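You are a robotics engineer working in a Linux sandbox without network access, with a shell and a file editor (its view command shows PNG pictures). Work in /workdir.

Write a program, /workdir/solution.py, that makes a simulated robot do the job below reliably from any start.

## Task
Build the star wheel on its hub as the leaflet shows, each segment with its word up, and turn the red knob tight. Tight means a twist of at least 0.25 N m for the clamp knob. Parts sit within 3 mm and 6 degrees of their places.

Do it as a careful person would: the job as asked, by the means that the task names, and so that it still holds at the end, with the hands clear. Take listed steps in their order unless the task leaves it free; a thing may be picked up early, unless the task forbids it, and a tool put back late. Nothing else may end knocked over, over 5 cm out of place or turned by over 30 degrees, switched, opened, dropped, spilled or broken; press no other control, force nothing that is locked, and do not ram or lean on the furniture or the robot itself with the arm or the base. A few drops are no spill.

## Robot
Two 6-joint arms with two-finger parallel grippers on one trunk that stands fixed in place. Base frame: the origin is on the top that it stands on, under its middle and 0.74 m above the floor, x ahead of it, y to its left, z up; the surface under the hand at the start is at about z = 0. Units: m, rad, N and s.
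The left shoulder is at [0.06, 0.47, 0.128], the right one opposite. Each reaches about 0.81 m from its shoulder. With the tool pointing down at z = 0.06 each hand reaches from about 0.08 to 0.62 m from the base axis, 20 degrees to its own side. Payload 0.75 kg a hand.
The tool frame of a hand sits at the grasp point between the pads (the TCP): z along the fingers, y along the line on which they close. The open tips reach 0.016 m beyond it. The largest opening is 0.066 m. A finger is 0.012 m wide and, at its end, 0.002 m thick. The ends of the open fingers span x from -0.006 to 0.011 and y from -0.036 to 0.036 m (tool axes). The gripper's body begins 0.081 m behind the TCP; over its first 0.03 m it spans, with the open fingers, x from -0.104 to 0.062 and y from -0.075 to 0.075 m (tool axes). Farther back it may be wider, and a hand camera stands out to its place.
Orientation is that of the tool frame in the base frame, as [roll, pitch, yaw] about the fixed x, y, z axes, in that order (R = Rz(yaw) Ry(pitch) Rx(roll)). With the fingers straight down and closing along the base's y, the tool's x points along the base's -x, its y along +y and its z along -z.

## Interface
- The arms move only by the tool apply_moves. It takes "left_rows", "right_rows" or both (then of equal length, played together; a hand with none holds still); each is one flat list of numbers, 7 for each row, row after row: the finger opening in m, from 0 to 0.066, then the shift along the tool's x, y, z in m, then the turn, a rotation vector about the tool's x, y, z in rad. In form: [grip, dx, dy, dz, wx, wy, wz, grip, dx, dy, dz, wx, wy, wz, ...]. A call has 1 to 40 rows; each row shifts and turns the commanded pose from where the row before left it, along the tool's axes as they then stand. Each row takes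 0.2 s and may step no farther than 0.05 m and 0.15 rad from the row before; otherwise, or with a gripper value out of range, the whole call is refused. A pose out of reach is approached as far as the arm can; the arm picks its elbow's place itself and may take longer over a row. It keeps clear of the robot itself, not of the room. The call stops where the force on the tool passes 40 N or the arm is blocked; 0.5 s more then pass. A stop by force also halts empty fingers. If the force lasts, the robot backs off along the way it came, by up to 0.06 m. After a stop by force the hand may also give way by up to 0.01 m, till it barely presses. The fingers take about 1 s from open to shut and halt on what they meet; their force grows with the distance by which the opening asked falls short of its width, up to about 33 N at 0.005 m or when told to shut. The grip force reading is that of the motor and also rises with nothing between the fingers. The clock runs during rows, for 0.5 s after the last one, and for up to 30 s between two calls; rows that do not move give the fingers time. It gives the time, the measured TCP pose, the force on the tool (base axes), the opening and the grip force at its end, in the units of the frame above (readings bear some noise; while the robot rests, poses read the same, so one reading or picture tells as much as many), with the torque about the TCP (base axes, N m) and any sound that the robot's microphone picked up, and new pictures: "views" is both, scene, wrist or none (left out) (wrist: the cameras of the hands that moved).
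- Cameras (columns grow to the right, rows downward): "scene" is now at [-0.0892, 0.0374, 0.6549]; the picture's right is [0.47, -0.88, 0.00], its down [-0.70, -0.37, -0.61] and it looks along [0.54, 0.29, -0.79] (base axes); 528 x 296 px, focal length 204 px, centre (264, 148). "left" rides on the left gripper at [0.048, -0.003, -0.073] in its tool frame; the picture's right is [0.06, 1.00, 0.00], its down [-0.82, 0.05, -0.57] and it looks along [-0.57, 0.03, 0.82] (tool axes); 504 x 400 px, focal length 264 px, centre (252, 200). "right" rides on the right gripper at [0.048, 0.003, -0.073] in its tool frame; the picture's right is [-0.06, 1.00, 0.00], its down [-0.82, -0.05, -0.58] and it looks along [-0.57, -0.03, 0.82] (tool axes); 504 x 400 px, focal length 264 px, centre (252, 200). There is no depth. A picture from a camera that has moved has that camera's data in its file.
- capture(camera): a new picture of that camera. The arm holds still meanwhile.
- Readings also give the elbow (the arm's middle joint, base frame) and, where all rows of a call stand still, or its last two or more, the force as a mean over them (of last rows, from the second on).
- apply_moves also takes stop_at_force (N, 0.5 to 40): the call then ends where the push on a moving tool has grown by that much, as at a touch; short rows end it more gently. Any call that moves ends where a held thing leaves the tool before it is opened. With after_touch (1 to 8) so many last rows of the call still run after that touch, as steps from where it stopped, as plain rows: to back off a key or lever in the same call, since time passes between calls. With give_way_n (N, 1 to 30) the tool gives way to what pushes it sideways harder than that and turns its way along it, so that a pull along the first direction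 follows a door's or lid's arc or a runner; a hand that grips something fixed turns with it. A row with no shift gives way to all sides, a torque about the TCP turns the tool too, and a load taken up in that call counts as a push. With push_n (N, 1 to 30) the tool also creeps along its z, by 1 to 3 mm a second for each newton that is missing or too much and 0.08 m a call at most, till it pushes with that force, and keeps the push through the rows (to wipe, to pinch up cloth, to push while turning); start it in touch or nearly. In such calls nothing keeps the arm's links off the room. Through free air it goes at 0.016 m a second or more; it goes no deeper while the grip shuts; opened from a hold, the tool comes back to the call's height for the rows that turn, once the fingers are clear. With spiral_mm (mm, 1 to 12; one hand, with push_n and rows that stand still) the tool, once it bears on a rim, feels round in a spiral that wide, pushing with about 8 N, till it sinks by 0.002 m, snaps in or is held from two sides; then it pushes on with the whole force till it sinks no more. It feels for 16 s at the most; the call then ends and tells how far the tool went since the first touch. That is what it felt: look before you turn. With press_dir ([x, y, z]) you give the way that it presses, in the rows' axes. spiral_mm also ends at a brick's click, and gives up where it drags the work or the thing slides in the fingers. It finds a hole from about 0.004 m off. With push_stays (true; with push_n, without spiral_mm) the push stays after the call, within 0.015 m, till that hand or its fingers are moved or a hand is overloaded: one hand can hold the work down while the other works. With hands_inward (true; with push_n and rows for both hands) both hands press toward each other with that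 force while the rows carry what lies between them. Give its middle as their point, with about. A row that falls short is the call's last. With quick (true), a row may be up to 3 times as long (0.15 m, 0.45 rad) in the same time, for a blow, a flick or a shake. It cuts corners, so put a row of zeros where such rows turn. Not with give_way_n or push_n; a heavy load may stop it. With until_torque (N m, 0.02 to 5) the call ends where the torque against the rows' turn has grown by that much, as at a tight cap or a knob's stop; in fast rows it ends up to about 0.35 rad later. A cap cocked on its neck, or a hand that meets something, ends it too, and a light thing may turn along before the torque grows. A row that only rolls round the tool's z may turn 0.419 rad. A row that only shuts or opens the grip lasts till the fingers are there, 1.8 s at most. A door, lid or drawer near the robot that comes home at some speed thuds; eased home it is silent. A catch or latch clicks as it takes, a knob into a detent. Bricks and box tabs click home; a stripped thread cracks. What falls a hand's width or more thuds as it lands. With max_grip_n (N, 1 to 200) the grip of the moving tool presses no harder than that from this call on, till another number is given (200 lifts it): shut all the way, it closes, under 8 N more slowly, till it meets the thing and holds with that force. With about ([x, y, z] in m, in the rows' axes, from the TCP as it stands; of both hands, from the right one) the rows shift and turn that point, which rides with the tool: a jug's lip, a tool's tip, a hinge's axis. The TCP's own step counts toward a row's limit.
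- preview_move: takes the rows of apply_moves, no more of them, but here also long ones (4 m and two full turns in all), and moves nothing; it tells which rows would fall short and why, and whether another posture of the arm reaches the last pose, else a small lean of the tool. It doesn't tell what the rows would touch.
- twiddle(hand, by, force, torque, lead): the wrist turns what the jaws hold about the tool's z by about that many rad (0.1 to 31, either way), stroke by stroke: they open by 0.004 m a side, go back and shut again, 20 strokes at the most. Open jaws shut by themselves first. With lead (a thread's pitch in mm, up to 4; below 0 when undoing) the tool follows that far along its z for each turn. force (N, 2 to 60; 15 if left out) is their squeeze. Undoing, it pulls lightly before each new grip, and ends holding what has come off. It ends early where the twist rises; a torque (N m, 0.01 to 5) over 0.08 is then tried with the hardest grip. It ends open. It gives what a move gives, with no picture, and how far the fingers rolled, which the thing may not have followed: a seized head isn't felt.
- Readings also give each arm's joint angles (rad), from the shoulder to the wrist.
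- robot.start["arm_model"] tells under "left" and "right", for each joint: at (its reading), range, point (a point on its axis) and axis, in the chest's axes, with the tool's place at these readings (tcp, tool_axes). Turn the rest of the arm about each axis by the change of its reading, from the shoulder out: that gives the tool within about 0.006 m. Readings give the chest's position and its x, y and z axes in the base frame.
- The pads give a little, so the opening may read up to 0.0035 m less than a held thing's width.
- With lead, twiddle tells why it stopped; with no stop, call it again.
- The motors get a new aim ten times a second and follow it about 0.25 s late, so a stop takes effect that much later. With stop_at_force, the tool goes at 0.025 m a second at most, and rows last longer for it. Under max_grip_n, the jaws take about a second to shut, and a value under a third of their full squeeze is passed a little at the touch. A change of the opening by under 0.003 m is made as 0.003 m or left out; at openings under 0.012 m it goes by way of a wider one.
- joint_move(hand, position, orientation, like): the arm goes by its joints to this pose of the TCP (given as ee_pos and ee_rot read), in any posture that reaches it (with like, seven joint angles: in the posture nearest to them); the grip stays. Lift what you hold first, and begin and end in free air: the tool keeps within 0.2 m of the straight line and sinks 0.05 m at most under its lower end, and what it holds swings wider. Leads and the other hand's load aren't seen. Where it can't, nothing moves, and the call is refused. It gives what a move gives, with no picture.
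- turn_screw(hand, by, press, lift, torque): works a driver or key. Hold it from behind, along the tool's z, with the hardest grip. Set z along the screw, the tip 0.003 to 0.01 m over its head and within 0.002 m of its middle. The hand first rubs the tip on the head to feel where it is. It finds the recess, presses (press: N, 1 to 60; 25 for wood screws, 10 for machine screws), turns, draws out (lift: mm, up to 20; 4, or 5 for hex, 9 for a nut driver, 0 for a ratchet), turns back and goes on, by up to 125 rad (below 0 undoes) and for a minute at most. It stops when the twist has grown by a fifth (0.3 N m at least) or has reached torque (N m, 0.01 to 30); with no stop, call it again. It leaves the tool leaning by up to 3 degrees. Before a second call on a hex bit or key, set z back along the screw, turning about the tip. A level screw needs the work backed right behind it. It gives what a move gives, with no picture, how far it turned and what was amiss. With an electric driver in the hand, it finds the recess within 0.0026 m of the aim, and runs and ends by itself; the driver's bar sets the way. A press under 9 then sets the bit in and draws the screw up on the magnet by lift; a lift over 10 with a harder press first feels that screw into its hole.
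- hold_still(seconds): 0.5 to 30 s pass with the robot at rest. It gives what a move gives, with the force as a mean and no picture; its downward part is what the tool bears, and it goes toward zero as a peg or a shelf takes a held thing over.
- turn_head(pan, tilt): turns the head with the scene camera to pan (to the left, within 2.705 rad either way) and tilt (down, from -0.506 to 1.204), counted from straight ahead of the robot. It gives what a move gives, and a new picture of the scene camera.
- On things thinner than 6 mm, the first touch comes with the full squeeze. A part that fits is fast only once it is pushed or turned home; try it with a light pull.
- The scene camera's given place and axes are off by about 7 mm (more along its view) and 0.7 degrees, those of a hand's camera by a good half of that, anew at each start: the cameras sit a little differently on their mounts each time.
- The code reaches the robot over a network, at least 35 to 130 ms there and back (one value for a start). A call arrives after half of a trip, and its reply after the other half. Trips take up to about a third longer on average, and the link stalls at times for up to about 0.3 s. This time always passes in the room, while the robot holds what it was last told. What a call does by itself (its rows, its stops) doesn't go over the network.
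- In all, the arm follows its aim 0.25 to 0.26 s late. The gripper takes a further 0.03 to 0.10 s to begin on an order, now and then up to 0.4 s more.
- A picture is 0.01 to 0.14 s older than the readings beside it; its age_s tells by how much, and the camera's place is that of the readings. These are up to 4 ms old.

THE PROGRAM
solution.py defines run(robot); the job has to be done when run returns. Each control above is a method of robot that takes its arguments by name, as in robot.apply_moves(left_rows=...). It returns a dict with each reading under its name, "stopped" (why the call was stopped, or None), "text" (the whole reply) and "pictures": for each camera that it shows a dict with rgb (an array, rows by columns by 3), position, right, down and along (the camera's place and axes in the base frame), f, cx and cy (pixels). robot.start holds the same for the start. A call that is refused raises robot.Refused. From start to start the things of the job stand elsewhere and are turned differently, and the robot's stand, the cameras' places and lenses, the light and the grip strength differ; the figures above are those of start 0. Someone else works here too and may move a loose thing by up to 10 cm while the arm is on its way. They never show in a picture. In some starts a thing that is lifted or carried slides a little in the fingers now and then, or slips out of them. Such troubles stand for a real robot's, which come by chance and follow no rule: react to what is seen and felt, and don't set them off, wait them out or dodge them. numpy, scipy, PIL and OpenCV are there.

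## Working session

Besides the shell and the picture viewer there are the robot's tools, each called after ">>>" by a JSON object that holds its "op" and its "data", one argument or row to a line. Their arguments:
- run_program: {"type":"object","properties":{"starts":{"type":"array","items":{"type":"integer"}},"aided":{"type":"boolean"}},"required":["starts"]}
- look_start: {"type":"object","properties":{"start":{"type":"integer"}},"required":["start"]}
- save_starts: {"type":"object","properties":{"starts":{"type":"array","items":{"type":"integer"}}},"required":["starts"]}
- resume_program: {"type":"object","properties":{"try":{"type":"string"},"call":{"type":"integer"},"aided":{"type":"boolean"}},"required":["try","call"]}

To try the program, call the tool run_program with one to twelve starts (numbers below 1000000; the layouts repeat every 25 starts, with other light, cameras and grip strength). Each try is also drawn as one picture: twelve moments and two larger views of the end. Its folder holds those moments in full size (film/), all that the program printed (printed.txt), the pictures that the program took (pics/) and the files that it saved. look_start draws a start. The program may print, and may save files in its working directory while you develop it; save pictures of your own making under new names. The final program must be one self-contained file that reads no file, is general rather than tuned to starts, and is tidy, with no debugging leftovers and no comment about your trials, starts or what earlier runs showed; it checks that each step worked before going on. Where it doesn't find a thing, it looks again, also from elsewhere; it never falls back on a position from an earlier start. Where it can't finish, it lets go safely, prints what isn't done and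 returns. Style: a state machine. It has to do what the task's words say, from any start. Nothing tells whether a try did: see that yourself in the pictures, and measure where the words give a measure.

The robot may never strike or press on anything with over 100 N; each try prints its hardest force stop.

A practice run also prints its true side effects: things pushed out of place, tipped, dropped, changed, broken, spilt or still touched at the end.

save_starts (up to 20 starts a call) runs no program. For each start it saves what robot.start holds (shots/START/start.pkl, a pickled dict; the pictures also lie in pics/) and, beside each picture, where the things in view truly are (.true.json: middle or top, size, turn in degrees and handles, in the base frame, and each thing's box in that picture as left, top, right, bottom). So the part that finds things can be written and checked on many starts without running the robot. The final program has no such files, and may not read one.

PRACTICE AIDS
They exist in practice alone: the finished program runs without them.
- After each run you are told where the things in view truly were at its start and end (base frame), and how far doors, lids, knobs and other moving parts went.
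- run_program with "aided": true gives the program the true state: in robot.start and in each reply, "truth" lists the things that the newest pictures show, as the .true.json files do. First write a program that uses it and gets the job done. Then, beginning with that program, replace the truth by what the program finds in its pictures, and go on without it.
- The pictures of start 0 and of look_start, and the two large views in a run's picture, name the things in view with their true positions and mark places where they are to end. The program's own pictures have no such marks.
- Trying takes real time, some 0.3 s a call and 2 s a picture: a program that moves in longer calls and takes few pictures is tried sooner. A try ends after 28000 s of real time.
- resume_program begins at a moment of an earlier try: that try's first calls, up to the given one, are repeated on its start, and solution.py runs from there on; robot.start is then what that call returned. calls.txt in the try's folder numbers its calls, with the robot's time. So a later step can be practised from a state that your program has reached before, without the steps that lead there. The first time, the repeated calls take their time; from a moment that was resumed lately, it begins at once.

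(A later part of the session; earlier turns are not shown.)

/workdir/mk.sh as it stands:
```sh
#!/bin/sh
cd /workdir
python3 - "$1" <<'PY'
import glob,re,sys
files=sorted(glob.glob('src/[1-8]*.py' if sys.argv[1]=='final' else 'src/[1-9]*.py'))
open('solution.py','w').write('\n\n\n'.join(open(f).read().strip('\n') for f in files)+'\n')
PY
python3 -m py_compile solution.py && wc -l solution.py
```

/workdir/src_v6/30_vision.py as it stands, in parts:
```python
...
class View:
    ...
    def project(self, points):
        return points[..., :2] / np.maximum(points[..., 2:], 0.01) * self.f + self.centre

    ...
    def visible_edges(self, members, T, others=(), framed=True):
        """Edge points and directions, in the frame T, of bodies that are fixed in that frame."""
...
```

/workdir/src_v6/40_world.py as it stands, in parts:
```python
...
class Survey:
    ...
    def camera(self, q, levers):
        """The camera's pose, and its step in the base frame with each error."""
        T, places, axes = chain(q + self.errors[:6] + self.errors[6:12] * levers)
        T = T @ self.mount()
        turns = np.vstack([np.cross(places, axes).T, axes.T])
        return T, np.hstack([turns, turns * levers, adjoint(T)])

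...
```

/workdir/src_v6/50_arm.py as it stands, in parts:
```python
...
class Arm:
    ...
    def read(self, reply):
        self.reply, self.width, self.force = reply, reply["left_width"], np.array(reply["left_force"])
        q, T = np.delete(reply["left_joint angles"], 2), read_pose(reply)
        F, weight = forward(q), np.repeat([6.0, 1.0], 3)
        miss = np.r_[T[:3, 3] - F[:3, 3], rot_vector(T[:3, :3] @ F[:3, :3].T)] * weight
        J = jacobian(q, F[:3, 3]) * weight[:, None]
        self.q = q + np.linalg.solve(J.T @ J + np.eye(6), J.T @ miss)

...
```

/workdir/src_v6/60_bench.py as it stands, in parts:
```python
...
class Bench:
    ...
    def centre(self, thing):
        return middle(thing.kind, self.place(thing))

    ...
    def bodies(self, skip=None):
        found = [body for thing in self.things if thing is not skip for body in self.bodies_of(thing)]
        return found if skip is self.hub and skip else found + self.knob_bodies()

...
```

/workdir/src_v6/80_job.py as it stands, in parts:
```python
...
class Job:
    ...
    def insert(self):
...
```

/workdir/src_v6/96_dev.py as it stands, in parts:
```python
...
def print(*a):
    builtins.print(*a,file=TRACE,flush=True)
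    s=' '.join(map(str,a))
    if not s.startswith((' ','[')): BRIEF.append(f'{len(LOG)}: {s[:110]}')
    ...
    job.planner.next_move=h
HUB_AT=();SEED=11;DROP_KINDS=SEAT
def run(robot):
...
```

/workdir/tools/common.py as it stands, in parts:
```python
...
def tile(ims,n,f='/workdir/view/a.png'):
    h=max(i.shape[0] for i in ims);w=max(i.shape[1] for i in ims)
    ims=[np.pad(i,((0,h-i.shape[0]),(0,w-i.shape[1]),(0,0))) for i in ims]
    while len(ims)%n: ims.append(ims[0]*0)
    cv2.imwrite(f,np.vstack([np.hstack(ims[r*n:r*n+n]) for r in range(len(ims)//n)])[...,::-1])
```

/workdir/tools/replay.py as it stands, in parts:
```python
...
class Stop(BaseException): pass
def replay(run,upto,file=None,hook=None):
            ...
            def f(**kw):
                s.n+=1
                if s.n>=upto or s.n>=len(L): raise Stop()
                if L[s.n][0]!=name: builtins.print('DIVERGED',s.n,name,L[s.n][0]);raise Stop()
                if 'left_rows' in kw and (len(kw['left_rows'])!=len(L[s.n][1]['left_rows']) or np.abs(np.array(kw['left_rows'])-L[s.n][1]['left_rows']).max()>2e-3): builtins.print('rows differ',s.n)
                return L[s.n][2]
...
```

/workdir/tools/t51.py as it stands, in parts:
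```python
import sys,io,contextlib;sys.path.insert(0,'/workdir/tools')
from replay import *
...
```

>>> {"op": "run_program", "data": {
  "starts": [5001,5002,5004,5006,5009,5011,5013,5014,5015,5018,5021,5022],
  "aided": false
}}

```text
start 5001: the program ran to its end; ended at 791 s after 623 calls; force stops 0; side effects: none; picture: runs/032_start5001/film.png
truly, at the start (base frame, m): star wheel hub middle [0.473, 0.271, 0.046], turned 118.0 degrees; green star segment middle [0.202, 0.491, 0.007], turned -106.0 degrees; spacer block middle [0.167, 0.222, 0.014], turned -118.0 degrees; white star segment middle [0.203, 0.099, 0.006], turned -170.0 degrees; green star segment middle [0.3, 0.293, 0.007], turned -95.0 degrees; spacer block middle [0.419, 0.386, 0.014], turned -31.0 degrees; white star segment middle [0.362, 0.001, 0.006], turned -77.0 degrees; green star segment middle [0.405, 0.49, 0.007], turned -20.0 degrees; spacer block middle [0.176, 0.329, 0.014], turned -166.0 degrees; white star segment middle [0.491, -0.017, 0.006], turned 82.0 degrees; clamp knob middle [0.391, 0.147, 0.018], turned 101.0 degrees; solenoid coil middle [0.396, -0.268, 0.015], turned -90.0 degrees; valve island leaflet middle [0.666, -0.452, 0.133], turned -90.0 degrees; blue valve middle [0.292, -0.268, 0.013], turned -90.0 degrees; fittings block middle [0.432, -0.698, 0.01], turned -90.0 degrees; pressure gauge middle [0.46, -0.733, 0.039], turned -90.0 degrees
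truly, at the end (base frame, m): star wheel hub middle [0.472, 0.268, 0.046], turned 125.0 degrees; white star segment middle [0.436, 0.285, 0.07], turned -115.0 degrees; green star segment middle [0.435, 0.285, 0.029], turned -115.0 degrees; white star segment middle [0.476, 0.227, 0.07], turned 5.0 degrees; green star segment middle [0.475, 0.226, 0.029], turned 4.0 degrees; white star segment middle [0.506, 0.291, 0.07], turned 124.0 degrees; clamp knob middle [0.472, 0.268, 0.094], turned 137.0 degrees; solenoid coil middle [0.396, -0.268, 0.015], turned -90.0 degrees; valve island leaflet middle [0.666, -0.452, 0.133], turned -90.0 degrees; blue valve middle [0.292, -0.268, 0.013], turned -90.0 degrees; fittings block middle [0.432, -0.698, 0.01], turned -90.0 degrees; pressure gauge middle [0.46, -0.733, 0.039], turned -90.0 degrees; solenoid coil middle [0.396, -0.208, 0.015], turned -90.0 degrees; red valve middle [0.292, -0.208, 0.013], turned -90.0 degrees; solenoid coil middle [0.396, -0.148, 0.015], turned -90.0 degrees; green valve middle [0.292, -0.148, 0.013], turned -90.0 degrees
The star wheel is built and its knob is tight (0.41 N m).

start 5002: the program ran to its end; ended at 800 s after 575 calls; force stops 0; side effects: none; picture: runs/032_start5002/film.png
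truly, at the start (base frame, m): star wheel hub middle [0.306, 0.22, 0.046], turned -110.0 degrees; green star segment middle [0.287, 0.525, 0.007], turned -7.0 degrees; spacer block middle [0.204, 0.212, 0.014], turned -85.0 degrees; white star segment middle [0.138, -0.02, 0.006], turned 84.0 degrees; green star segment middle [0.043, 0.18, 0.007], turned -69.0 degrees; spacer block middle [0.175, 0.109, 0.014], turned -70.0 degrees; white star segment middle [0.272, -0.003, 0.006], turned -67.0 degrees; green star segment middle [0.321, 0.403, 0.007], turned -157.0 degrees; spacer block middle [0.434, 0.204, 0.014], turned -94.0 degrees; white star segment middle [0.395, 0.015, 0.006], turned -96.0 degrees; clamp knob middle [0.194, 0.389, 0.018], turned 112.0 degrees; valve island leaflet middle [0.566, -0.452, 0.133], turned -90.0 degrees; solenoid coil middle [0.296, -0.268, 0.015], turned -90.0 degrees; fittings block middle [0.332, -0.698, 0.01], turned -90.0 degrees; solenoid coil middle [0.296, -0.208, 0.015], turned -90.0 degrees; blue valve middle [0.192, -0.268, 0.013], turned -90.0 degrees
truly, at the end (base frame, m): star wheel hub middle [0.305, 0.224, 0.046], turned -112.0 degrees; green star segment middle [0.266, 0.239, 0.029], turned -112.0 degrees; white star segment middle [0.337, 0.249, 0.07], turned 128.0 degrees; green star segment middle [0.31, 0.183, 0.029], turned 8.0 degrees; white star segment middle [0.31, 0.183, 0.07], turned 8.0 degrees; white star segment middle [0.267, 0.239, 0.07], turned -112.0 degrees; clamp knob middle [0.305, 0.224, 0.094], turned 81.0 degrees; valve island leaflet middle [0.566, -0.452, 0.133], turned -90.0 degrees; solenoid coil middle [0.296, -0.268, 0.015], turned -90.0 degrees; fittings block middle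 [0.332, -0.698, 0.01], turned -90.0 degrees; solenoid coil middle [0.296, -0.208, 0.015], turned -90.0 degrees; blue valve middle [0.192, -0.268, 0.013], turned -90.0 degrees; red valve middle [0.192, -0.208, 0.013], turned -90.0 degrees; solenoid coil middle [0.296, -0.148, 0.015], turned -90.0 degrees; green valve middle [0.192, -0.148, 0.013], turned -90.0 degrees
The star wheel is built and its knob is tight (0.43 N m).

start 5004: the program ran to its end; ended at 882 s after 438 calls; force stops 0; side effects: none; picture: runs/032_start5004/film.png
truly, at the start (base frame, m): star wheel hub middle [0.139, 0.335, 0.046], turned -53.0 degrees; green star segment middle [0.308, 0.481, 0.007], turned -98.0 degrees; spacer block middle [0.318, 0.01, 0.014], turned 102.0 degrees; white star segment middle [0.214, -0.045, 0.006], turned -54.0 degrees; green star segment middle [0.468, 0.311, 0.007], turned -33.0 degrees; spacer block middle [0.319, 0.342, 0.014], turned 18.0 degrees; white star segment middle [0.363, 0.157, 0.006], turned -95.0 degrees; green star segment middle [0.519, 0.509, 0.007], turned 85.0 degrees; spacer block middle [0.343, 0.269, 0.014], turned 174.0 degrees; white star segment middle [0.46, -0.026, 0.006], turned -39.0 degrees; clamp knob middle [0.488, 0.183, 0.018], turned -148.0 degrees; solenoid coil middle [0.396, -0.268, 0.015], turned -90.0 degrees; valve island leaflet middle [0.666, -0.452, 0.133], turned -90.0 degrees; blue valve middle [0.292, -0.268, 0.013], turned -90.0 degrees; fittings block middle [0.432, -0.698, 0.01], turned -90.0 degrees; solenoid coil middle [0.396, -0.208, 0.015], turned -90.0 degrees
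truly, at the end (base frame, m): star wheel hub middle [0.139, 0.335, 0.046], turned -53.0 degrees; green star segment middle [0.308, 0.481, 0.007], turned -98.0 degrees; spacer block middle [0.318, 0.01, 0.014], turned 102.0 degrees; white star segment middle [0.214, -0.045, 0.006], turned -54.0 degrees; green star segment middle [0.468, 0.311, 0.007], turned -33.0 degrees; spacer block middle [0.319, 0.342, 0.014], turned 18.0 degrees; white star segment middle [0.363, 0.157, 0.006], turned -95.0 degrees; green star segment middle [0.519, 0.509, 0.007], turned 85.0 degrees; spacer block middle [0.343, 0.269, 0.014], turned 174.0 degrees; white star segment middle [0.46, -0.026, 0.006], turned -39.0 degrees; clamp knob middle [0.488, 0.183, 0.018], turned -148.0 degrees; solenoid coil middle [0.396, -0.268, 0.015], turned -90.0 degrees; valve island leaflet middle [0.666, -0.452, 0.133], turned -90.0 degrees; blue valve middle [0.292, -0.268, 0.013], turned -90.0 degrees; fittings block middle [0.432, -0.698, 0.01], turned -90.0 degrees; solenoid coil middle [0.396, -0.208, 0.015], turned -90.0 degrees
The spacer is no longer where it was.
The spacer is no longer where it was.
The spacer is no longer where it was.
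The spacer is no longer where it was.
The spacer is no longer where it was.
The spacer is no longer where it was.
The spacer is no longer where it was.
The spacer is no longer where it was.
The spacer is no longer where it was.
The spacer is no longer where it was.
The spacer is no longer where it was.
The spacer is no longer where it was.
The spacer is no longer where it was.
The spacer is no longer where it was.
The spacer is no longer where it was.
The spacer is no longer where it was.
The spacer is no longer where it was.
The spacer is no longer where it was.
The spacer is no longer where it was.
The spacer is no longer where it was.
The spacer is no longer where it was.
The spacer is no longer where it was.
The spacer is no longer where it was.
The spacer is no longer where it was.
The spacer is no longer where it was.
The spacer is no longer where it was.
The spacer is no longer where it was.
The spacer is no longer where it was.
The spacer is no longer where it was.
The spacer is no longer where it was.
The spacer is no longer where it was.
The spacer is no longer where it was.
The spacer is no longer where it was.
The spacer is no longer where it was.
The spacer is no longer where it was.
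The spacer is no longer where it was.
The spacer is no longer where it was.
The spacer is no longer where it was.
The spacer is no longer where it was.
The spacer is no longer where it was.
The spacer is no longer where it was.
The spacer is no longer where it was.
The spacer is no longer where it was.
The spacer is no longer where it was.
The spacer is no longer where it was.
The spacer is no longer where it was.
The spacer is no longer where it was.
Not done: 3 x green segment not on the hub.
Not done: 3 x spacer not on the hub.
Not done: 3 x white segment not on the hub.
Not done: 1 x knob not on the hub.
Not done: the knob isn't tight.

start 5006: the program ran to its end; ended at 728 s after 574 calls; force stops 0; side effects: none; picture: runs/032_start5006/film.png
truly, at the start (base frame, m): star wheel hub middle [0.351, 0.222, 0.046], turned -9.0 degrees; green star segment middle [0.253, 0.435, 0.007], turned 81.0 degrees; spacer block middle [0.227, 0.169, 0.014], turned 175.0 degrees; white star segment middle [0.27, 0.018, 0.006], turned -59.0 degrees; green star segment middle [0.368, 0.392, 0.007], turned -111.0 degrees; spacer block middle [0.186, 0.231, 0.014], turned -21.0 degrees; white star segment middle [0.384, 0.007, 0.006], turned -93.0 degrees; green star segment middle [0.488, 0.449, 0.007], turned -79.0 degrees; spacer block middle [0.483, 0.263, 0.014], turned -169.0 degrees; white star segment middle [0.488, -0.019, 0.006], turned -104.0 degrees; clamp knob middle [0.476, 0.153, 0.018], turned 157.0 degrees; green valve middle [0.292, -0.148, 0.013], turned -90.0 degrees; solenoid coil middle [0.396, -0.148, 0.015], turned -90.0 degrees; red valve middle [0.292, -0.208, 0.013], turned -90.0 degrees; solenoid coil middle [0.396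, -0.208, 0.015], turned -90.0 degrees; blue valve middle [0.292, -0.268, 0.013], turned -90.0 degrees
truly, at the end (base frame, m): star wheel hub middle [0.35, 0.222, 0.046], turned -5.0 degrees; white star segment middle [0.347, 0.181, 0.07], turned -5.0 degrees; green star segment middle [0.317, 0.245, 0.029], turned -124.0 degrees; white star segment middle [0.317, 0.245, 0.07], turned -125.0 degrees; green star segment middle [0.347, 0.181, 0.029], turned -5.0 degrees; white star segment middle [0.387, 0.24, 0.07], turned 115.0 degrees; clamp knob middle [0.35, 0.222, 0.094], turned 126.0 degrees; blue valve middle [0.292, -0.268, 0.013], turned -90.0 degrees; solenoid coil middle [0.396, -0.268, 0.015], turned -90.0 degrees; red valve middle [0.292, -0.208, 0.013], turned -90.0 degrees; fittings block middle [0.432, -0.698, 0.01], turned -90.0 degrees; solenoid coil middle [0.396, -0.208, 0.015], turned -90.0 degrees; valve island leaflet middle [0.666, -0.452, 0.133], turned -90.0 degrees; green valve middle [0.292, -0.148, 0.013], turned -90.0 degrees; solenoid coil middle [0.396, -0.148, 0.015], turned -90.0 degrees
INSERT: a move ended early: stopped in row 5 (left hand): the held thing left the tool; the commanded pose is now the measured one
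The green segment is no longer where it was.
The star wheel is built and its knob is tight (0.43 N m).

start 5009: the program ran to its end; ended at 702 s after 495 calls; force stops 0; side effects: none; picture: runs/032_start5009/film.png
truly, at the start (base frame, m): star wheel hub middle [0.356, 0.163, 0.046], turned -81.0 degrees; green star segment middle [0.127, 0.251, 0.007], turned -110.0 degrees; spacer block middle [0.195, 0.068, 0.014], turned -153.0 degrees; white star segment middle [0.295, 0.018, 0.006], turned -93.0 degrees; green star segment middle [0.368, 0.398, 0.007], turned -99.0 degrees; spacer block middle [0.207, 0.438, 0.014], turned 121.0 degrees; white star segment middle [0.383, 0.022, 0.006], turned -93.0 degrees; green star segment middle [0.499, 0.468, 0.007], turned -74.0 degrees; spacer block middle [0.482, 0.299, 0.014], turned 23.0 degrees; white star segment middle [0.493, 0.038, 0.006], turned -61.0 degrees; clamp knob middle [0.496, 0.191, 0.018], turned -135.0 degrees; solenoid coil middle [0.396, -0.268, 0.015], turned -90.0 degrees; valve island leaflet middle [0.666, -0.452, 0.133], turned -90.0 degrees; fittings block middle [0.432, -0.698, 0.01], turned -90.0 degrees; blue valve middle [0.292, -0.268, 0.013], turned -90.0 degrees; pressure gauge middle [0.46, -0.733, 0.039], turned -90.0 degrees
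truly, at the end (base frame, m): star wheel hub middle [0.389, 0.227, 0.046], turned -85.0 degrees; green star segment middle [0.348, 0.223, 0.029], turned -85.0 degrees; spacer block middle [0.195, 0.068, 0.014], turned -153.0 degrees; white star segment middle [0.295, 0.018, 0.006], turned -93.0 degrees; green star segment middle [0.368, 0.398, 0.007], turned -99.0 degrees; spacer block middle [0.207, 0.438, 0.014], turned 121.0 degrees; white star segment middle [0.383, 0.022, 0.006], turned -93.0 degrees; green star segment middle [0.499, 0.468, 0.007], turned -74.0 degrees; spacer block middle [0.482, 0.299, 0.014], turned 23.0 degrees; white star segment middle [0.493, 0.038, 0.006], turned -61.0 degrees; clamp knob middle [0.496, 0.191, 0.018], turned -135.0 degrees; solenoid coil middle [0.396, -0.268, 0.015], turned -90.0 degrees; valve island leaflet middle [0.666, -0.452, 0.133], turned -90.0 degrees; fittings block middle [0.432, -0.698, 0.01], turned -90.0 degrees; blue valve middle [0.292, -0.268, 0.013], turned -90.0 degrees; pressure gauge middle [0.46, -0.733, 0.039], turned -90.0 degrees
The spacer is no longer where it was.
The spacer is no longer where it was.
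The spacer is no longer where it was.
The spacer is no longer where it was.
The spacer is no longer where it was.
The spacer is no longer where it was.
The spacer is no longer where it was.
The spacer is no longer where it was.
The spacer is no longer where it was.
The spacer is no longer where it was.
The spacer is no longer where it was.
The spacer is no longer where it was.
The spacer is no longer where it was.
The spacer is no longer where it was.
The spacer is no longer where it was.
The spacer is no longer where it was.
The spacer is no longer where it was.
The spacer is no longer where it was.
The spacer is no longer where it was.
The spacer is no longer where it was.
The spacer is no longer where it was.
The spacer is no longer where it was.
The spacer is no longer where it was.
The spacer is no longer where it was.
The spacer is no longer where it was.
The spacer is no longer where it was.
The spacer is no longer where it was.
The spacer is no longer where it was.
The spacer is no longer where it was.
The spacer is no longer where it was.
The spacer is no longer where it was.
The spacer is no longer where it was.
The spacer is no longer where it was.
The spacer is no longer where it was.
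The spacer is no longer where it was.
The spacer is no longer where it was.
The spacer is no longer where it was.
The spacer is no longer where it was.
The spacer is no longer where it was.
The spacer is no longer where it was.
The spacer is no longer where it was.
The spacer is no longer where it was.
The spacer is no longer where it was.
The spacer is no longer where it was.
The spacer is no longer where it was.
The spacer is no longer where it was.
Not done: 2 x green segment not on the hub.
Not done: 3 x spacer not on the hub.
Not done: 3 x white segment not on the hub.
Not done: 1 x knob not on the hub.
Not done: the knob isn't tight.

start 5011: the program ran to its end; ended at 695 s after 553 calls; force stops 0; side effects: none; picture: runs/032_start5011/film.png
truly, at the start (base frame, m): star wheel hub middle [0.354, 0.191, 0.046], turned -14.0 degrees; green star segment middle [0.223, 0.47, 0.007], turned 82.0 degrees; spacer block middle [0.174, 0.268, 0.014], turned -145.0 degrees; white star segment middle [0.24, -0.02, 0.006], turned -171.0 degrees; green star segment middle [0.371, 0.395, 0.007], turned -87.0 degrees; spacer block middle [0.169, 0.109, 0.014], turned -101.0 degrees; white star segment middle [0.368, 0.0, 0.006], turned -83.0 degrees; green star segment middle [0.475, 0.44, 0.007], turned -91.0 degrees; spacer block middle [0.479, 0.327, 0.014], turned 169.0 degrees; white star segment middle [0.466, -0.024, 0.006], turned -92.0 degrees; clamp knob middle [0.478, 0.234, 0.018], turned 71.0 degrees; solenoid coil middle [0.396, -0.268, 0.015], turned -90.0 degrees; valve island leaflet middle [0.666, -0.452, 0.133], turned -90.0 degrees; blue valve middle [0.292, -0.268, 0.013], turned -90.0 degrees; fittings block middle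 [0.432, -0.698, 0.01], turned -90.0 degrees; solenoid coil middle [0.396, -0.208, 0.015], turned -90.0 degrees
truly, at the end (base frame, m): star wheel hub middle [0.354, 0.19, 0.046], turned -12.0 degrees; white star segment middle [0.324, 0.218, 0.07], turned -132.0 degrees; green star segment middle [0.345, 0.15, 0.029], turned -12.0 degrees; white star segment middle [0.346, 0.15, 0.07], turned -12.0 degrees; green star segment middle [0.324, 0.218, 0.029], turned -132.0 degrees; white star segment middle [0.394, 0.203, 0.07], turned 108.0 degrees; clamp knob middle [0.354, 0.19, 0.094], turned 59.0 degrees; solenoid coil middle [0.396, -0.268, 0.015], turned -90.0 degrees; valve island leaflet middle [0.666, -0.452, 0.133], turned -90.0 degrees; blue valve middle [0.292, -0.268, 0.013], turned -90.0 degrees; fittings block middle [0.432, -0.698, 0.01], turned -90.0 degrees; solenoid coil middle [0.396, -0.208, 0.015], turned -90.0 degrees; red valve middle [0.292, -0.208, 0.013], turned -90.0 degrees; solenoid coil middle [0.396, -0.148, 0.015], turned -90.0 degrees; green valve middle [0.292, -0.148, 0.013], turned -90.0 degrees
GRASP: lifting was stopped
The star wheel is built and its knob is tight (0.47 N m).

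start 5013: the program ran to its end; ended at 754 s after 544 calls; force stops 0; side effects: none; picture: runs/032_start5013/film.png
truly, at the start (base frame, m): star wheel hub middle [0.319, 0.331, 0.046], turned 31.0 degrees; green star segment middle [0.317, 0.532, 0.007], turned -173.0 degrees; spacer block middle [0.416, 0.082, 0.014], turned 160.0 degrees; white star segment middle [0.237, 0.119, 0.006], turned -105.0 degrees; green star segment middle [0.151, 0.28, 0.007], turned -111.0 degrees; spacer block middle [0.199, 0.433, 0.014], turned 125.0 degrees; white star segment middle [0.274, -0.025, 0.006], turned 9.0 degrees; green star segment middle [0.471, 0.559, 0.007], turned -21.0 degrees; spacer block middle [0.511, 0.231, 0.014], turned 70.0 degrees; white star segment middle [0.508, 0.108, 0.006], turned -83.0 degrees; clamp knob middle [0.484, 0.384, 0.018], turned 39.0 degrees; fittings block middle [0.432, -0.648, 0.01], turned -90.0 degrees; pressure gauge middle [0.46, -0.683, 0.039], turned -90.0 degrees; valve island leaflet middle [0.666, -0.402, 0.133], turned -90.0 degrees; solenoid coil middle [0.396, -0.218, 0.015], turned -90.0 degrees; blue valve middle [0.292, -0.218, 0.013], turned -90.0 degrees
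truly, at the end (base frame, m): star wheel hub middle [0.317, 0.331, 0.046], turned 34.0 degrees; green star segment middle [0.335, 0.368, 0.029], turned 154.0 degrees; white star segment middle [0.276, 0.328, 0.07], turned -86.0 degrees; green star segment middle [0.276, 0.328, 0.029], turned -87.0 degrees; white star segment middle [0.339, 0.297, 0.07], turned 33.0 degrees; green star segment middle [0.339, 0.297, 0.029], turned 34.0 degrees; white star segment middle [0.335, 0.368, 0.07], turned 153.0 degrees; clamp knob middle [0.317, 0.331, 0.094], turned 46.0 degrees; fittings block middle [0.432, -0.648, 0.01], turned -90.0 degrees; pressure gauge middle [0.46, -0.683, 0.039], turned -90.0 degrees; valve island leaflet middle [0.666, -0.402, 0.133], turned -90.0 degrees; solenoid coil middle [0.396, -0.218, 0.015], turned -90.0 degrees; blue valve middle [0.292, -0.218, 0.013], turned -90.0 degrees; solenoid coil middle [0.396, -0.158, 0.015], turned -90.0 degrees; red valve middle [0.292, -0.158, 0.013], turned -90.0 degrees; solenoid coil middle [0.396, -0.098, 0.015], turned -90.0 degrees
The star wheel is built and its knob is tight (0.41 N m).

start 5014: the program ran to its end; ended at 717 s after 563 calls; force stops 0; side effects: none; picture: runs/032_start5014/film.png
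truly, at the start (base frame, m): star wheel hub middle [0.39, 0.244, 0.046], turned -98.0 degrees; green star segment middle [0.21, 0.228, 0.007], turned -135.0 degrees; spacer block middle [0.21, 0.408, 0.014], turned -175.0 degrees; white star segment middle [0.253, 0.048, 0.006], turned -136.0 degrees; green star segment middle [0.379, 0.397, 0.007], turned -174.0 degrees; spacer block middle [0.265, 0.529, 0.014], turned 93.0 degrees; white star segment middle [0.397, -0.043, 0.006], turned -99.0 degrees; green star segment middle [0.528, 0.516, 0.007], turned 22.0 degrees; spacer block middle [0.531, 0.293, 0.014], turned 97.0 degrees; white star segment middle [0.505, -0.067, 0.006], turned -90.0 degrees; clamp knob middle [0.506, 0.171, 0.018], turned 97.0 degrees; solenoid coil middle [0.396, -0.268, 0.015], turned -90.0 degrees; valve island leaflet middle [0.666, -0.452, 0.133], turned -90.0 degrees; blue valve middle [0.292, -0.268, 0.013], turned -90.0 degrees; fittings block middle [0.432, -0.698, 0.01], turned -90.0 degrees; pressure gauge middle [0.46, -0.733, 0.039], turned -90.0 degrees
truly, at the end (base frame, m): star wheel hub middle [0.389, 0.244, 0.046], turned -95.0 degrees; green star segment middle [0.348, 0.247, 0.029], turned -95.0 degrees; white star segment middle [0.348, 0.247, 0.07], turned -94.0 degrees; green star segment middle [0.413, 0.278, 0.029], turned 146.0 degrees; white star segment middle [0.406, 0.207, 0.07], turned 26.0 degrees; green star segment middle [0.406, 0.207, 0.029], turned 26.0 degrees; white star segment middle [0.413, 0.278, 0.07], turned 145.0 degrees; clamp knob middle [0.389, 0.244, 0.094], turned 99.0 degrees; solenoid coil middle [0.396, -0.268, 0.015], turned -90.0 degrees; valve island leaflet middle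 [0.666, -0.452, 0.133], turned -90.0 degrees; blue valve middle [0.292, -0.268, 0.013], turned -90.0 degrees; fittings block middle [0.432, -0.698, 0.01], turned -90.0 degrees; pressure gauge middle [0.46, -0.733, 0.039], turned -90.0 degrees; solenoid coil middle [0.396, -0.208, 0.015], turned -90.0 degrees; red valve middle [0.292, -0.208, 0.013], turned -90.0 degrees; solenoid coil middle [0.396, -0.148, 0.015], turned -90.0 degrees
The star wheel is built and its knob is tight (0.40 N m).

start 5015: the program ran to its end; ended at 746 s after 586 calls; force stops 0; side effects: none; picture: runs/032_start5015/film.png
truly, at the start (base frame, m): star wheel hub middle [0.393, 0.185, 0.046], turned -111.0 degrees; green star segment middle [0.285, 0.493, 0.007], turned -9.0 degrees; spacer block middle [0.169, 0.208, 0.014], turned -37.0 degrees; white star segment middle [0.136, 0.076, 0.006], turned 164.0 degrees; green star segment middle [0.379, 0.356, 0.007], turned 151.0 degrees; spacer block middle [0.277, 0.241, 0.014], turned -170.0 degrees; white star segment middle [0.341, 0.023, 0.006], turned -98.0 degrees; green star segment middle [0.508, 0.474, 0.007], turned -89.0 degrees; spacer block middle [0.51, 0.263, 0.014], turned -37.0 degrees; white star segment middle [0.472, 0.009, 0.006], turned -110.0 degrees; clamp knob middle [0.515, 0.157, 0.018], turned -121.0 degrees; solenoid coil middle [0.396, -0.268, 0.015], turned -90.0 degrees; valve island leaflet middle [0.666, -0.452, 0.133], turned -90.0 degrees; blue valve middle [0.292, -0.268, 0.013], turned -90.0 degrees; fittings block middle [0.432, -0.698, 0.01], turned -90.0 degrees; pressure gauge middle [0.46, -0.733, 0.039], turned -90.0 degrees
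truly, at the end (base frame, m): star wheel hub middle [0.395, 0.184, 0.046], turned -106.0 degrees; green star segment middle [0.356, 0.195, 0.029], turned -106.0 degrees; white star segment middle [0.356, 0.195, 0.07], turned -106.0 degrees; white star segment middle [0.405, 0.144, 0.07], turned 13.0 degrees; green star segment middle [0.405, 0.143, 0.029], turned 14.0 degrees; white star segment middle [0.425, 0.212, 0.07], turned 134.0 degrees; clamp knob middle [0.395, 0.184, 0.094], turned -154.0 degrees; solenoid coil middle [0.396, -0.268, 0.015], turned -90.0 degrees; valve island leaflet middle [0.666, -0.452, 0.133], turned -90.0 degrees; blue valve middle [0.292, -0.268, 0.013], turned -90.0 degrees; fittings block middle [0.432, -0.698, 0.01], turned -90.0 degrees; pressure gauge middle [0.46, -0.733, 0.039], turned -90.0 degrees; solenoid coil middle [0.396, -0.208, 0.015], turned -90.0 degrees; red valve middle [0.292, -0.208, 0.013], turned -90.0 degrees; solenoid coil middle [0.396, -0.148, 0.015], turned -90.0 degrees; green valve middle [0.292, -0.148, 0.013], turned -90.0 degrees
The star wheel is built and its knob is tight (0.43 N m).

start 5018: the program ran to its end; ended at 716 s after 570 calls; force stops 0; side effects: none; picture: runs/032_start5018/film.png
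truly, at the start (base frame, m): star wheel hub middle [0.395, 0.175, 0.046], turned -30.0 degrees; green star segment middle [0.225, 0.466, 0.007], turned -68.0 degrees; spacer block middle [0.353, 0.307, 0.014], turned -46.0 degrees; white star segment middle [0.199, 0.041, 0.006], turned -1.0 degrees; green star segment middle [0.353, 0.434, 0.007], turned -97.0 degrees; spacer block middle [0.176, 0.34, 0.014], turned -77.0 degrees; white star segment middle [0.33, -0.019, 0.006], turned -84.0 degrees; green star segment middle [0.456, 0.445, 0.007], turned -87.0 degrees; spacer block middle [0.432, 0.296, 0.014], turned -72.0 degrees; white star segment middle [0.48, -0.023, 0.006], turned -96.0 degrees; clamp knob middle [0.23, 0.141, 0.018], turned 21.0 degrees; solenoid coil middle [0.396, -0.268, 0.015], turned -90.0 degrees; valve island leaflet middle [0.666, -0.452, 0.133], turned -90.0 degrees; blue valve middle [0.292, -0.268, 0.013], turned -90.0 degrees; fittings block middle [0.432, -0.698, 0.01], turned -90.0 degrees; pressure gauge middle [0.46, -0.733, 0.039], turned -90.0 degrees
truly, at the end (base frame, m): star wheel hub middle [0.392, 0.177, 0.046], turned -25.0 degrees; white star segment middle [0.374, 0.14, 0.07], turned -25.0 degrees; green star segment middle [0.375, 0.14, 0.029], turned -25.0 degrees; white star segment middle [0.368, 0.211, 0.07], turned -145.0 degrees; green star segment middle [0.368, 0.211, 0.029], turned -145.0 degrees; white star segment middle [0.432, 0.181, 0.07], turned 95.0 degrees; clamp knob middle [0.392, 0.177, 0.094], turned 46.0 degrees; solenoid coil middle [0.396, -0.268, 0.015], turned -90.0 degrees; valve island leaflet middle [0.666, -0.452, 0.133], turned -90.0 degrees; blue valve middle [0.292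, -0.268, 0.013], turned -90.0 degrees; fittings block middle [0.432, -0.698, 0.01], turned -90.0 degrees; pressure gauge middle [0.46, -0.733, 0.039], turned -90.0 degrees; solenoid coil middle [0.396, -0.208, 0.015], turned -90.0 degrees; red valve middle [0.292, -0.208, 0.013], turned -90.0 degrees; solenoid coil middle [0.396, -0.148, 0.015], turned -90.0 degrees; green valve middle [0.292, -0.148, 0.013], turned -90.0 degrees
GRASP: lifting was stopped
The spacer is no longer where it was.
The star wheel is built and its knob is tight (0.47 N m).

start 5021: the program ran to its end; ended at 804 s after 619 calls; force stops 0; side effects: none; picture: runs/032_start5021/film.png
truly, at the start (base frame, m): star wheel hub middle [0.344, 0.188, 0.046], turned -169.0 degrees; green star segment middle [0.218, 0.475, 0.007], turned 82.0 degrees; spacer block middle [0.255, 0.288, 0.014], turned 4.0 degrees; white star segment middle [0.183, 0.027, 0.006], turned 164.0 degrees; green star segment middle [0.345, 0.433, 0.007], turned -88.0 degrees; spacer block middle [0.231, 0.151, 0.014], turned -179.0 degrees; white star segment middle [0.346, -0.011, 0.006], turned -99.0 degrees; green star segment middle [0.465, 0.482, 0.007], turned -69.0 degrees; spacer block middle [0.466, 0.201, 0.014], turned 16.0 degrees; white star segment middle [0.533, -0.049, 0.006], turned -98.0 degrees; clamp knob middle [0.474, 0.293, 0.018], turned -34.0 degrees; solenoid coil middle [0.396, -0.268, 0.015], turned -90.0 degrees; valve island leaflet middle [0.666, -0.452, 0.133], turned -90.0 degrees; blue valve middle [0.292, -0.268, 0.013], turned -90.0 degrees; fittings block middle [0.432, -0.698, 0.01], turned -90.0 degrees; pressure gauge middle [0.46, -0.733, 0.039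], turned -90.0 degrees
truly, at the end (base frame, m): star wheel hub middle [0.341, 0.189, 0.046], turned -165.0 degrees; white star segment middle [0.33, 0.228, 0.07], turned -164.0 degrees; green star segment middle [0.312, 0.16, 0.029], turned -45.0 degrees; white star segment middle [0.312, 0.16, 0.07], turned -45.0 degrees; green star segment middle [0.33, 0.229, 0.029], turned -164.0 degrees; white star segment middle [0.38, 0.179, 0.07], turned 76.0 degrees; clamp knob middle [0.341, 0.189, 0.094], turned -93.0 degrees; solenoid coil middle [0.396, -0.268, 0.015], turned -90.0 degrees; valve island leaflet middle [0.666, -0.452, 0.133], turned -90.0 degrees; blue valve middle [0.292, -0.268, 0.013], turned -90.0 degrees; fittings block middle [0.432, -0.698, 0.01], turned -90.0 degrees; pressure gauge middle [0.46, -0.733, 0.039], turned -90.0 degrees; solenoid coil middle [0.396, -0.208, 0.015], turned -90.0 degrees; red valve middle [0.292, -0.208, 0.013], turned -90.0 degrees; solenoid coil middle [0.396, -0.148, 0.015], turned -90.0 degrees; green valve middle [0.292, -0.148, 0.013], turned -90.0 degrees
GRASP: lifting was stopped
The star wheel is built and its knob is tight (0.48 N m).

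start 5022: the program ran to its end; ended at 792 s after 626 calls; force stops 0; side effects: none; picture: runs/032_start5022/film.png
truly, at the start (base frame, m): star wheel hub middle [0.478, 0.191, 0.046], turned 23.0 degrees; green star segment middle [0.301, 0.39, 0.007], turned -86.0 degrees; spacer block middle [0.338, 0.281, 0.014], turned 162.0 degrees; white star segment middle [0.209, 0.032, 0.006], turned 19.0 degrees; green star segment middle [0.098, 0.273, 0.007], turned 71.0 degrees; spacer block middle [0.251, 0.249, 0.014], turned 71.0 degrees; white star segment middle [0.318, -0.085, 0.006], turned 0.0 degrees; green star segment middle [0.558, 0.452, 0.007], turned 85.0 degrees; spacer block middle [0.46, 0.464, 0.014], turned 50.0 degrees; white star segment middle [0.46, -0.014, 0.006], turned -61.0 degrees; clamp knob middle [0.317, 0.153, 0.018], turned -66.0 degrees; solenoid coil middle [0.396, -0.268, 0.015], turned -90.0 degrees; valve island leaflet middle [0.666, -0.452, 0.133], turned -90.0 degrees; blue valve middle [0.292, -0.268, 0.013], turned -90.0 degrees; fittings block middle [0.432, -0.698, 0.01], turned -90.0 degrees; pressure gauge middle [0.46, -0.733, 0.039], turned -90.0 degrees
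truly, at the end (base frame, m): star wheel hub middle [0.478, 0.191, 0.046], turned 24.0 degrees; green star segment middle [0.437, 0.196, 0.029], turned -96.0 degrees; white star segment middle [0.494, 0.154, 0.07], turned 24.0 degrees; white star segment middle [0.502, 0.224, 0.07], turned 144.0 degrees; green star segment middle [0.495, 0.154, 0.029], turned 24.0 degrees; white star segment middle [0.438, 0.196, 0.07], turned -96.0 degrees; clamp knob middle [0.478, 0.191, 0.094], turned -87.0 degrees; solenoid coil middle [0.396, -0.268, 0.015], turned -90.0 degrees; valve island leaflet middle [0.666, -0.452, 0.133], turned -90.0 degrees; blue valve middle [0.292, -0.268, 0.013], turned -90.0 degrees; fittings block middle [0.432, -0.698, 0.01], turned -90.0 degrees; pressure gauge middle [0.46, -0.733, 0.039], turned -90.0 degrees; solenoid coil middle [0.396, -0.208, 0.015], turned -90.0 degrees; red valve middle [0.292, -0.208, 0.013], turned -90.0 degrees; solenoid coil middle [0.396, -0.148, 0.015], turned -90.0 degrees; green valve middle [0.292, -0.148, 0.013], turned -90.0 degrees
The green segment is no longer where it was.
The star wheel is built and its knob is tight (0.50 N m).
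```

```bash
cd /workdir && ls runs/032_start5004/pics | sed -n 1,75p | grep png | tr '\n' ' '; echo; ls runs/032_start5009/pics | grep scene.png | head -12 | tr '\n' ' '; sed -n 20,45p runs/032_start5004/calls.txt | tr '\n' ';'
```

```text
000_left.png 000_right.png 000_scene.png 001_scene.png 002_scene.png 004_scene.png 006_scene.png 008_left.png 011_left.png 014_left.png 016_left.png 019_left.png 022_left.png 024_left.png 027_left.png 030_left.png 032_left.png 035_scene.png 038_left.png 039_scene.png 042_scene.png 044_left.png 047_left.png 048_scene.png 053_scene.png 055_left.png 058_left.png 059_scene.png 064_scene.png 066_left.png 069_left.png 070_scene.png 073_scene.png 075_left.png 078_left.png 079_scene.png 084_scene.png 
000_scene.png 001_scene.png 002_scene.png 004_scene.png 006_scene.png 043_scene.png 046_scene.png 057_scene.png 067_scene.png 071_scene.png 077_scene.png 081_scene.png 20 36.2 s capture;21 39.6 s apply_moves;22 39.8 s capture;23 45.4 s apply_moves;24 45.6 s capture;25 48.8 s apply_moves;26 49.0 s capture;27 52.7 s apply_moves;28 52.9 s capture;29 57.9 s apply_moves;30 58.0 s capture;31 58.2 s capture;32 59.5 s apply_moves;33 63.1 s apply_moves;34 63.2 s capture;35 68.0 s apply_moves;36 68.2 s capture;37 73.1 s apply_moves;38 73.2 s capture;39 73.4 s capture;40 74.5 s apply_moves;41 75.4 s apply_moves;42 78.7 s apply_moves;43 78.8 s capture;44 83.4 s apply_moves;45 83.5 s capture;
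```

```bash
cd /workdir && python3 - <<'EOF'
exec(open('tools/common.py').read())
ims=[cv2.resize(cv2.imread(f'runs/032_start{s}/pics/{n}_scene.png')[...,::-1],None,fx=1.6,fy=1.6,interpolation=cv2.INTER_CUBIC) for s,n in ((5004,'006'),(5004,'039'),(5009,'067'),(5009,'071'))]
tile(ims,2)
EOF
cat runs/032_start5004/pics/039_scene.json 2>/dev/null | head -c 600
```

```text
{"position": [-0.0904, 0.0378, 0.6539], "right": [0.4772, -0.8788, 0.0], "down": [-0.6999, -0.3801, -0.6047], "along": [0.5314, 0.2885, -0.7965], "f": 230.6, "cx": 264.0, "cy": 148.0, "age_s": 0.041}
```

View /workdir/view/a.png

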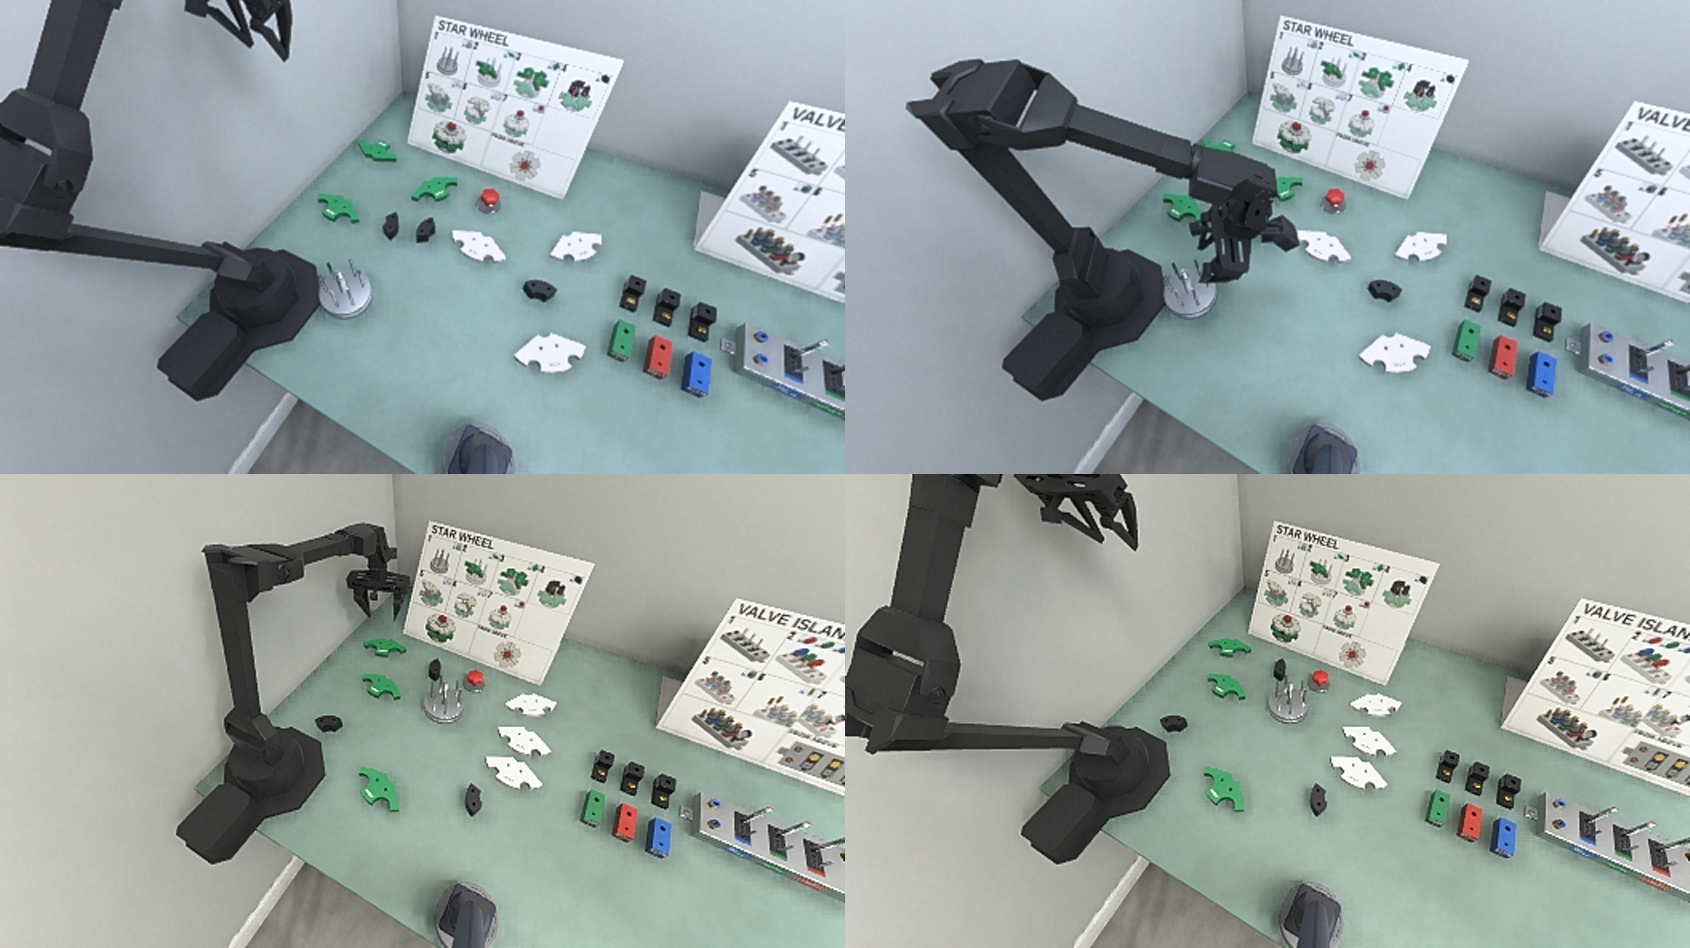

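```bash
cd /workdir && sed -i 's/^HUB_AT=();/Job.MOST_STEPS=40\nHUB_AT=();/' src/96_dev.py && ./mk.sh && tail -14 solution.py | head -5
```

```text
2495 solution.py
    job.planner.next_move=h
Job.MOST_STEPS=40
HUB_AT=();SEED=11;DROP_KINDS=SEAT
def run(robot):
    robot=Logged(robot);job=Job(robot);saboteur(job);trace(job)
```

>>> {"op": "run_program", "data": {
  "starts": [5004,5009],
  "aided": true
}}

```text
start 5004: the program ran to its end; ended at 106 s after 59 calls; force stops 0; side effects: none; picture: runs/033_start5004/film.png
truly, at the start (base frame, m): star wheel hub middle [0.139, 0.335, 0.046], turned -53.0 degrees; green star segment middle [0.308, 0.481, 0.007], turned -98.0 degrees; spacer block middle [0.318, 0.01, 0.014], turned 102.0 degrees; white star segment middle [0.214, -0.045, 0.006], turned -54.0 degrees; green star segment middle [0.468, 0.311, 0.007], turned -33.0 degrees; spacer block middle [0.319, 0.342, 0.014], turned 18.0 degrees; white star segment middle [0.363, 0.157, 0.006], turned -95.0 degrees; green star segment middle [0.519, 0.509, 0.007], turned 85.0 degrees; spacer block middle [0.343, 0.269, 0.014], turned 174.0 degrees; white star segment middle [0.46, -0.026, 0.006], turned -39.0 degrees; clamp knob middle [0.488, 0.183, 0.018], turned -148.0 degrees; solenoid coil middle [0.396, -0.268, 0.015], turned -90.0 degrees; valve island leaflet middle [0.666, -0.452, 0.133], turned -90.0 degrees; blue valve middle [0.292, -0.268, 0.013], turned -90.0 degrees; fittings block middle [0.432, -0.698, 0.01], turned -90.0 degrees; solenoid coil middle [0.396, -0.208, 0.015], turned -90.0 degrees
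truly, at the end (base frame, m): star wheel hub middle [0.139, 0.335, 0.046], turned -53.0 degrees; green star segment middle [0.308, 0.481, 0.007], turned -98.0 degrees; spacer block middle [0.318, 0.01, 0.014], turned 102.0 degrees; white star segment middle [0.214, -0.045, 0.006], turned -54.0 degrees; green star segment middle [0.468, 0.311, 0.007], turned -33.0 degrees; spacer block middle [0.319, 0.342, 0.014], turned 18.0 degrees; white star segment middle [0.363, 0.157, 0.006], turned -95.0 degrees; green star segment middle [0.519, 0.509, 0.007], turned 85.0 degrees; spacer block middle [0.343, 0.269, 0.014], turned 174.0 degrees; white star segment middle [0.46, -0.026, 0.006], turned -39.0 degrees; clamp knob middle [0.488, 0.183, 0.018], turned -148.0 degrees; solenoid coil middle [0.396, -0.268, 0.015], turned -90.0 degrees; valve island leaflet middle [0.666, -0.452, 0.133], turned -90.0 degrees; blue valve middle [0.292, -0.268, 0.013], turned -90.0 degrees; fittings block middle [0.432, -0.698, 0.01], turned -90.0 degrees; solenoid coil middle [0.396, -0.208, 0.015], turned -90.0 degrees
32: The spacer is no longer where it was.
39: The spacer is no longer where it was.
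48: The spacer is no longer where it was.
55: The spacer is no longer where it was.
60: Not done: 3 x white segment not on the hub.
60: Not done: 1 x knob not on the hub.
60: Not done: the knob isn't tight.

start 5009: the program ran to its end; ended at 133 s after 82 calls; force stops 0; side effects: none; picture: runs/033_start5009/film.png
truly, at the start (base frame, m): star wheel hub middle [0.356, 0.163, 0.046], turned -81.0 degrees; green star segment middle [0.127, 0.251, 0.007], turned -110.0 degrees; spacer block middle [0.195, 0.068, 0.014], turned -153.0 degrees; white star segment middle [0.295, 0.018, 0.006], turned -93.0 degrees; green star segment middle [0.368, 0.398, 0.007], turned -99.0 degrees; spacer block middle [0.207, 0.438, 0.014], turned 121.0 degrees; white star segment middle [0.383, 0.022, 0.006], turned -93.0 degrees; green star segment middle [0.499, 0.468, 0.007], turned -74.0 degrees; spacer block middle [0.482, 0.299, 0.014], turned 23.0 degrees; white star segment middle [0.493, 0.038, 0.006], turned -61.0 degrees; clamp knob middle [0.496, 0.191, 0.018], turned -135.0 degrees; solenoid coil middle [0.396, -0.268, 0.015], turned -90.0 degrees; valve island leaflet middle [0.666, -0.452, 0.133], turned -90.0 degrees; fittings block middle [0.432, -0.698, 0.01], turned -90.0 degrees; blue valve middle [0.292, -0.268, 0.013], turned -90.0 degrees; pressure gauge middle [0.46, -0.733, 0.039], turned -90.0 degrees
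truly, at the end (base frame, m): star wheel hub middle [0.392, 0.214, 0.046], turned -82.0 degrees; green star segment middle [0.127, 0.251, 0.007], turned -110.0 degrees; spacer block middle [0.195, 0.068, 0.014], turned -153.0 degrees; white star segment middle [0.295, 0.018, 0.006], turned -93.0 degrees; green star segment middle [0.368, 0.398, 0.007], turned -99.0 degrees; spacer block middle [0.207, 0.438, 0.014], turned 121.0 degrees; white star segment middle [0.383, 0.022, 0.006], turned -93.0 degrees; green star segment middle [0.499, 0.468, 0.007], turned -74.0 degrees; spacer block middle [0.482, 0.299, 0.014], turned 23.0 degrees; white star segment middle [0.493, 0.038, 0.006], turned -61.0 degrees; clamp knob middle [0.496, 0.191, 0.018], turned -135.0 degrees; solenoid coil middle [0.396, -0.268, 0.015], turned -90.0 degrees; valve island leaflet middle [0.666, -0.452, 0.133], turned -90.0 degrees; fittings block middle [0.432, -0.698, 0.01], turned -90.0 degrees; blue valve middle [0.292, -0.268, 0.013], turned -90.0 degrees; pressure gauge middle [0.46, -0.733, 0.039], turned -90.0 degrees
57: The spacer is no longer where it was.
66: The spacer is no longer where it was.
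75: The spacer is no longer where it was.
83: Not done: 3 x green segment not on the hub.
83: Not done: 3 x white segment not on the hub.
83: Not done: 1 x knob not on the hub.
83: Not done: the knob isn't tight.
```

```bash
cd /workdir && grep CALIB runs/033_*/trace.txt | cut -c1-260; grep -h CALIB runs/0{27,30}_*/trace.txt | sed 's/.*\] \[/[/' | awk '{print $1,$2,$NF}' | tr '\n' ';'; cat > tools/t52.py <<'EOF'
import sys;sys.path.insert(0,'/workdir/tools')
from replay import *
import cv2
out=[]
def hook(G,job):
    al=job.scene.align
    def a(view):
        cam=view.camera.copy();f=view.fit;info=[]
        def ff(*x,**k):
            r=f(*x,**k);info.append((r.hits,r.count,round(r.share,2)));return r
        view.fit=ff;al(view);print('align',info)
        o=cv2.resize(view.rgb.astype(np.uint8),None,fx=3,fy=3,interpolation=cv2.INTER_CUBIC)
        for c,col in ((cam,(255,0,255)),(view.camera,(255,255,0))):
            T=G['inverse'](c);p,w=view.visible_edges(job.bench.bodies(),T)
            for uv in view.project(G['apply'](T,p)): cv2.circle(o,tuple(np.round((uv+.5)*3-.5).astype(int)),1,col,-1)
        out.append(o[200:760,400:1250])
        pickle.dump((view.rgb,cam,job.bench.bodies(),view.free,view.f,view.centre),open(f'/tmp/align_{run}.pkl','wb'))
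    job.scene.align=a
for run,n in (('033_start5004',33),('033_start5009',58)):
    G,job,L=replay(run,n,hook=hook)
    tr={tuple(t['centre']):t for t in L[0][2]['truth']}
    for th in job.bench.things:
        c=job.bench.centre(th);t=min(tr,key=lambda p:np.linalg.norm(np.array(p)-c));print(th.kind,((c-t)*1000).round(0)[:2],end='; ')
    print()
cv2.imwrite('/workdir/view/a.png',np.hstack(out)[...,::-1])
EOF
python3 tools/t52.py
```

```text
runs/033_start5004/trace.txt:[21] t=53 cpu=0.8 CALIBRATE [0.4 0.4 0.6] [  0.  -6.   5.  12.  69. -78.   0.   3.   6.   8.  18.   0.   2.  -1.  -1.   3.  -1.   6.] doubt 0.02
runs/033_start5009/trace.txt:[27] t=72 cpu=0.7 CALIBRATE [0.4 0.4 0.6] [ -0.  -6.  -0.  42. -36.  50.   0.   6.   2.  28.  23.  -0.  -1.   5.   7.   2.   7.   0.] doubt 0.02
[ 0. 0.006;[ 0. 0.006;[ 0. 0.006;[ 0. 0.006;[ 0. 0.006;[ 0. 0.006;[ 0. 0.006;[ 0. 0.006;[ 0. 0.006;[ 0. 0.02;[ -0. 0.006;[ -0. 0.02;[ -0. 0.006;[ -0. 0.006;[ -0. 0.006;[-0. -0. 0.02;[-0. -7. 0.006;[ 0. 0.02;[ 0. 0.006;align [(514, 1276, np.float64(0.4))]
green [-14.  -2.]; spacer [-16.   0.]; green [-15.  -0.]; white [-17.  -0.]; green [-16.  -4.]; knob [-16.  -3.]; spacer [-16.  -1.]; white [-17.  -0.]; hub [-16.   0.]; white [-18.  -2.]; 
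align [(597, 1227, np.float64(0.49))]
spacer [ 7. -3.]; green [ 7. -7.]; knob [ 3. -8.]; green [ 7. -6.]; green [ 5. -4.]; spacer [ 3. -4.]; white [ 2. -5.]; white [ 2. -7.]; white [ 2. -6.]; hub [40. 46.]; 
```

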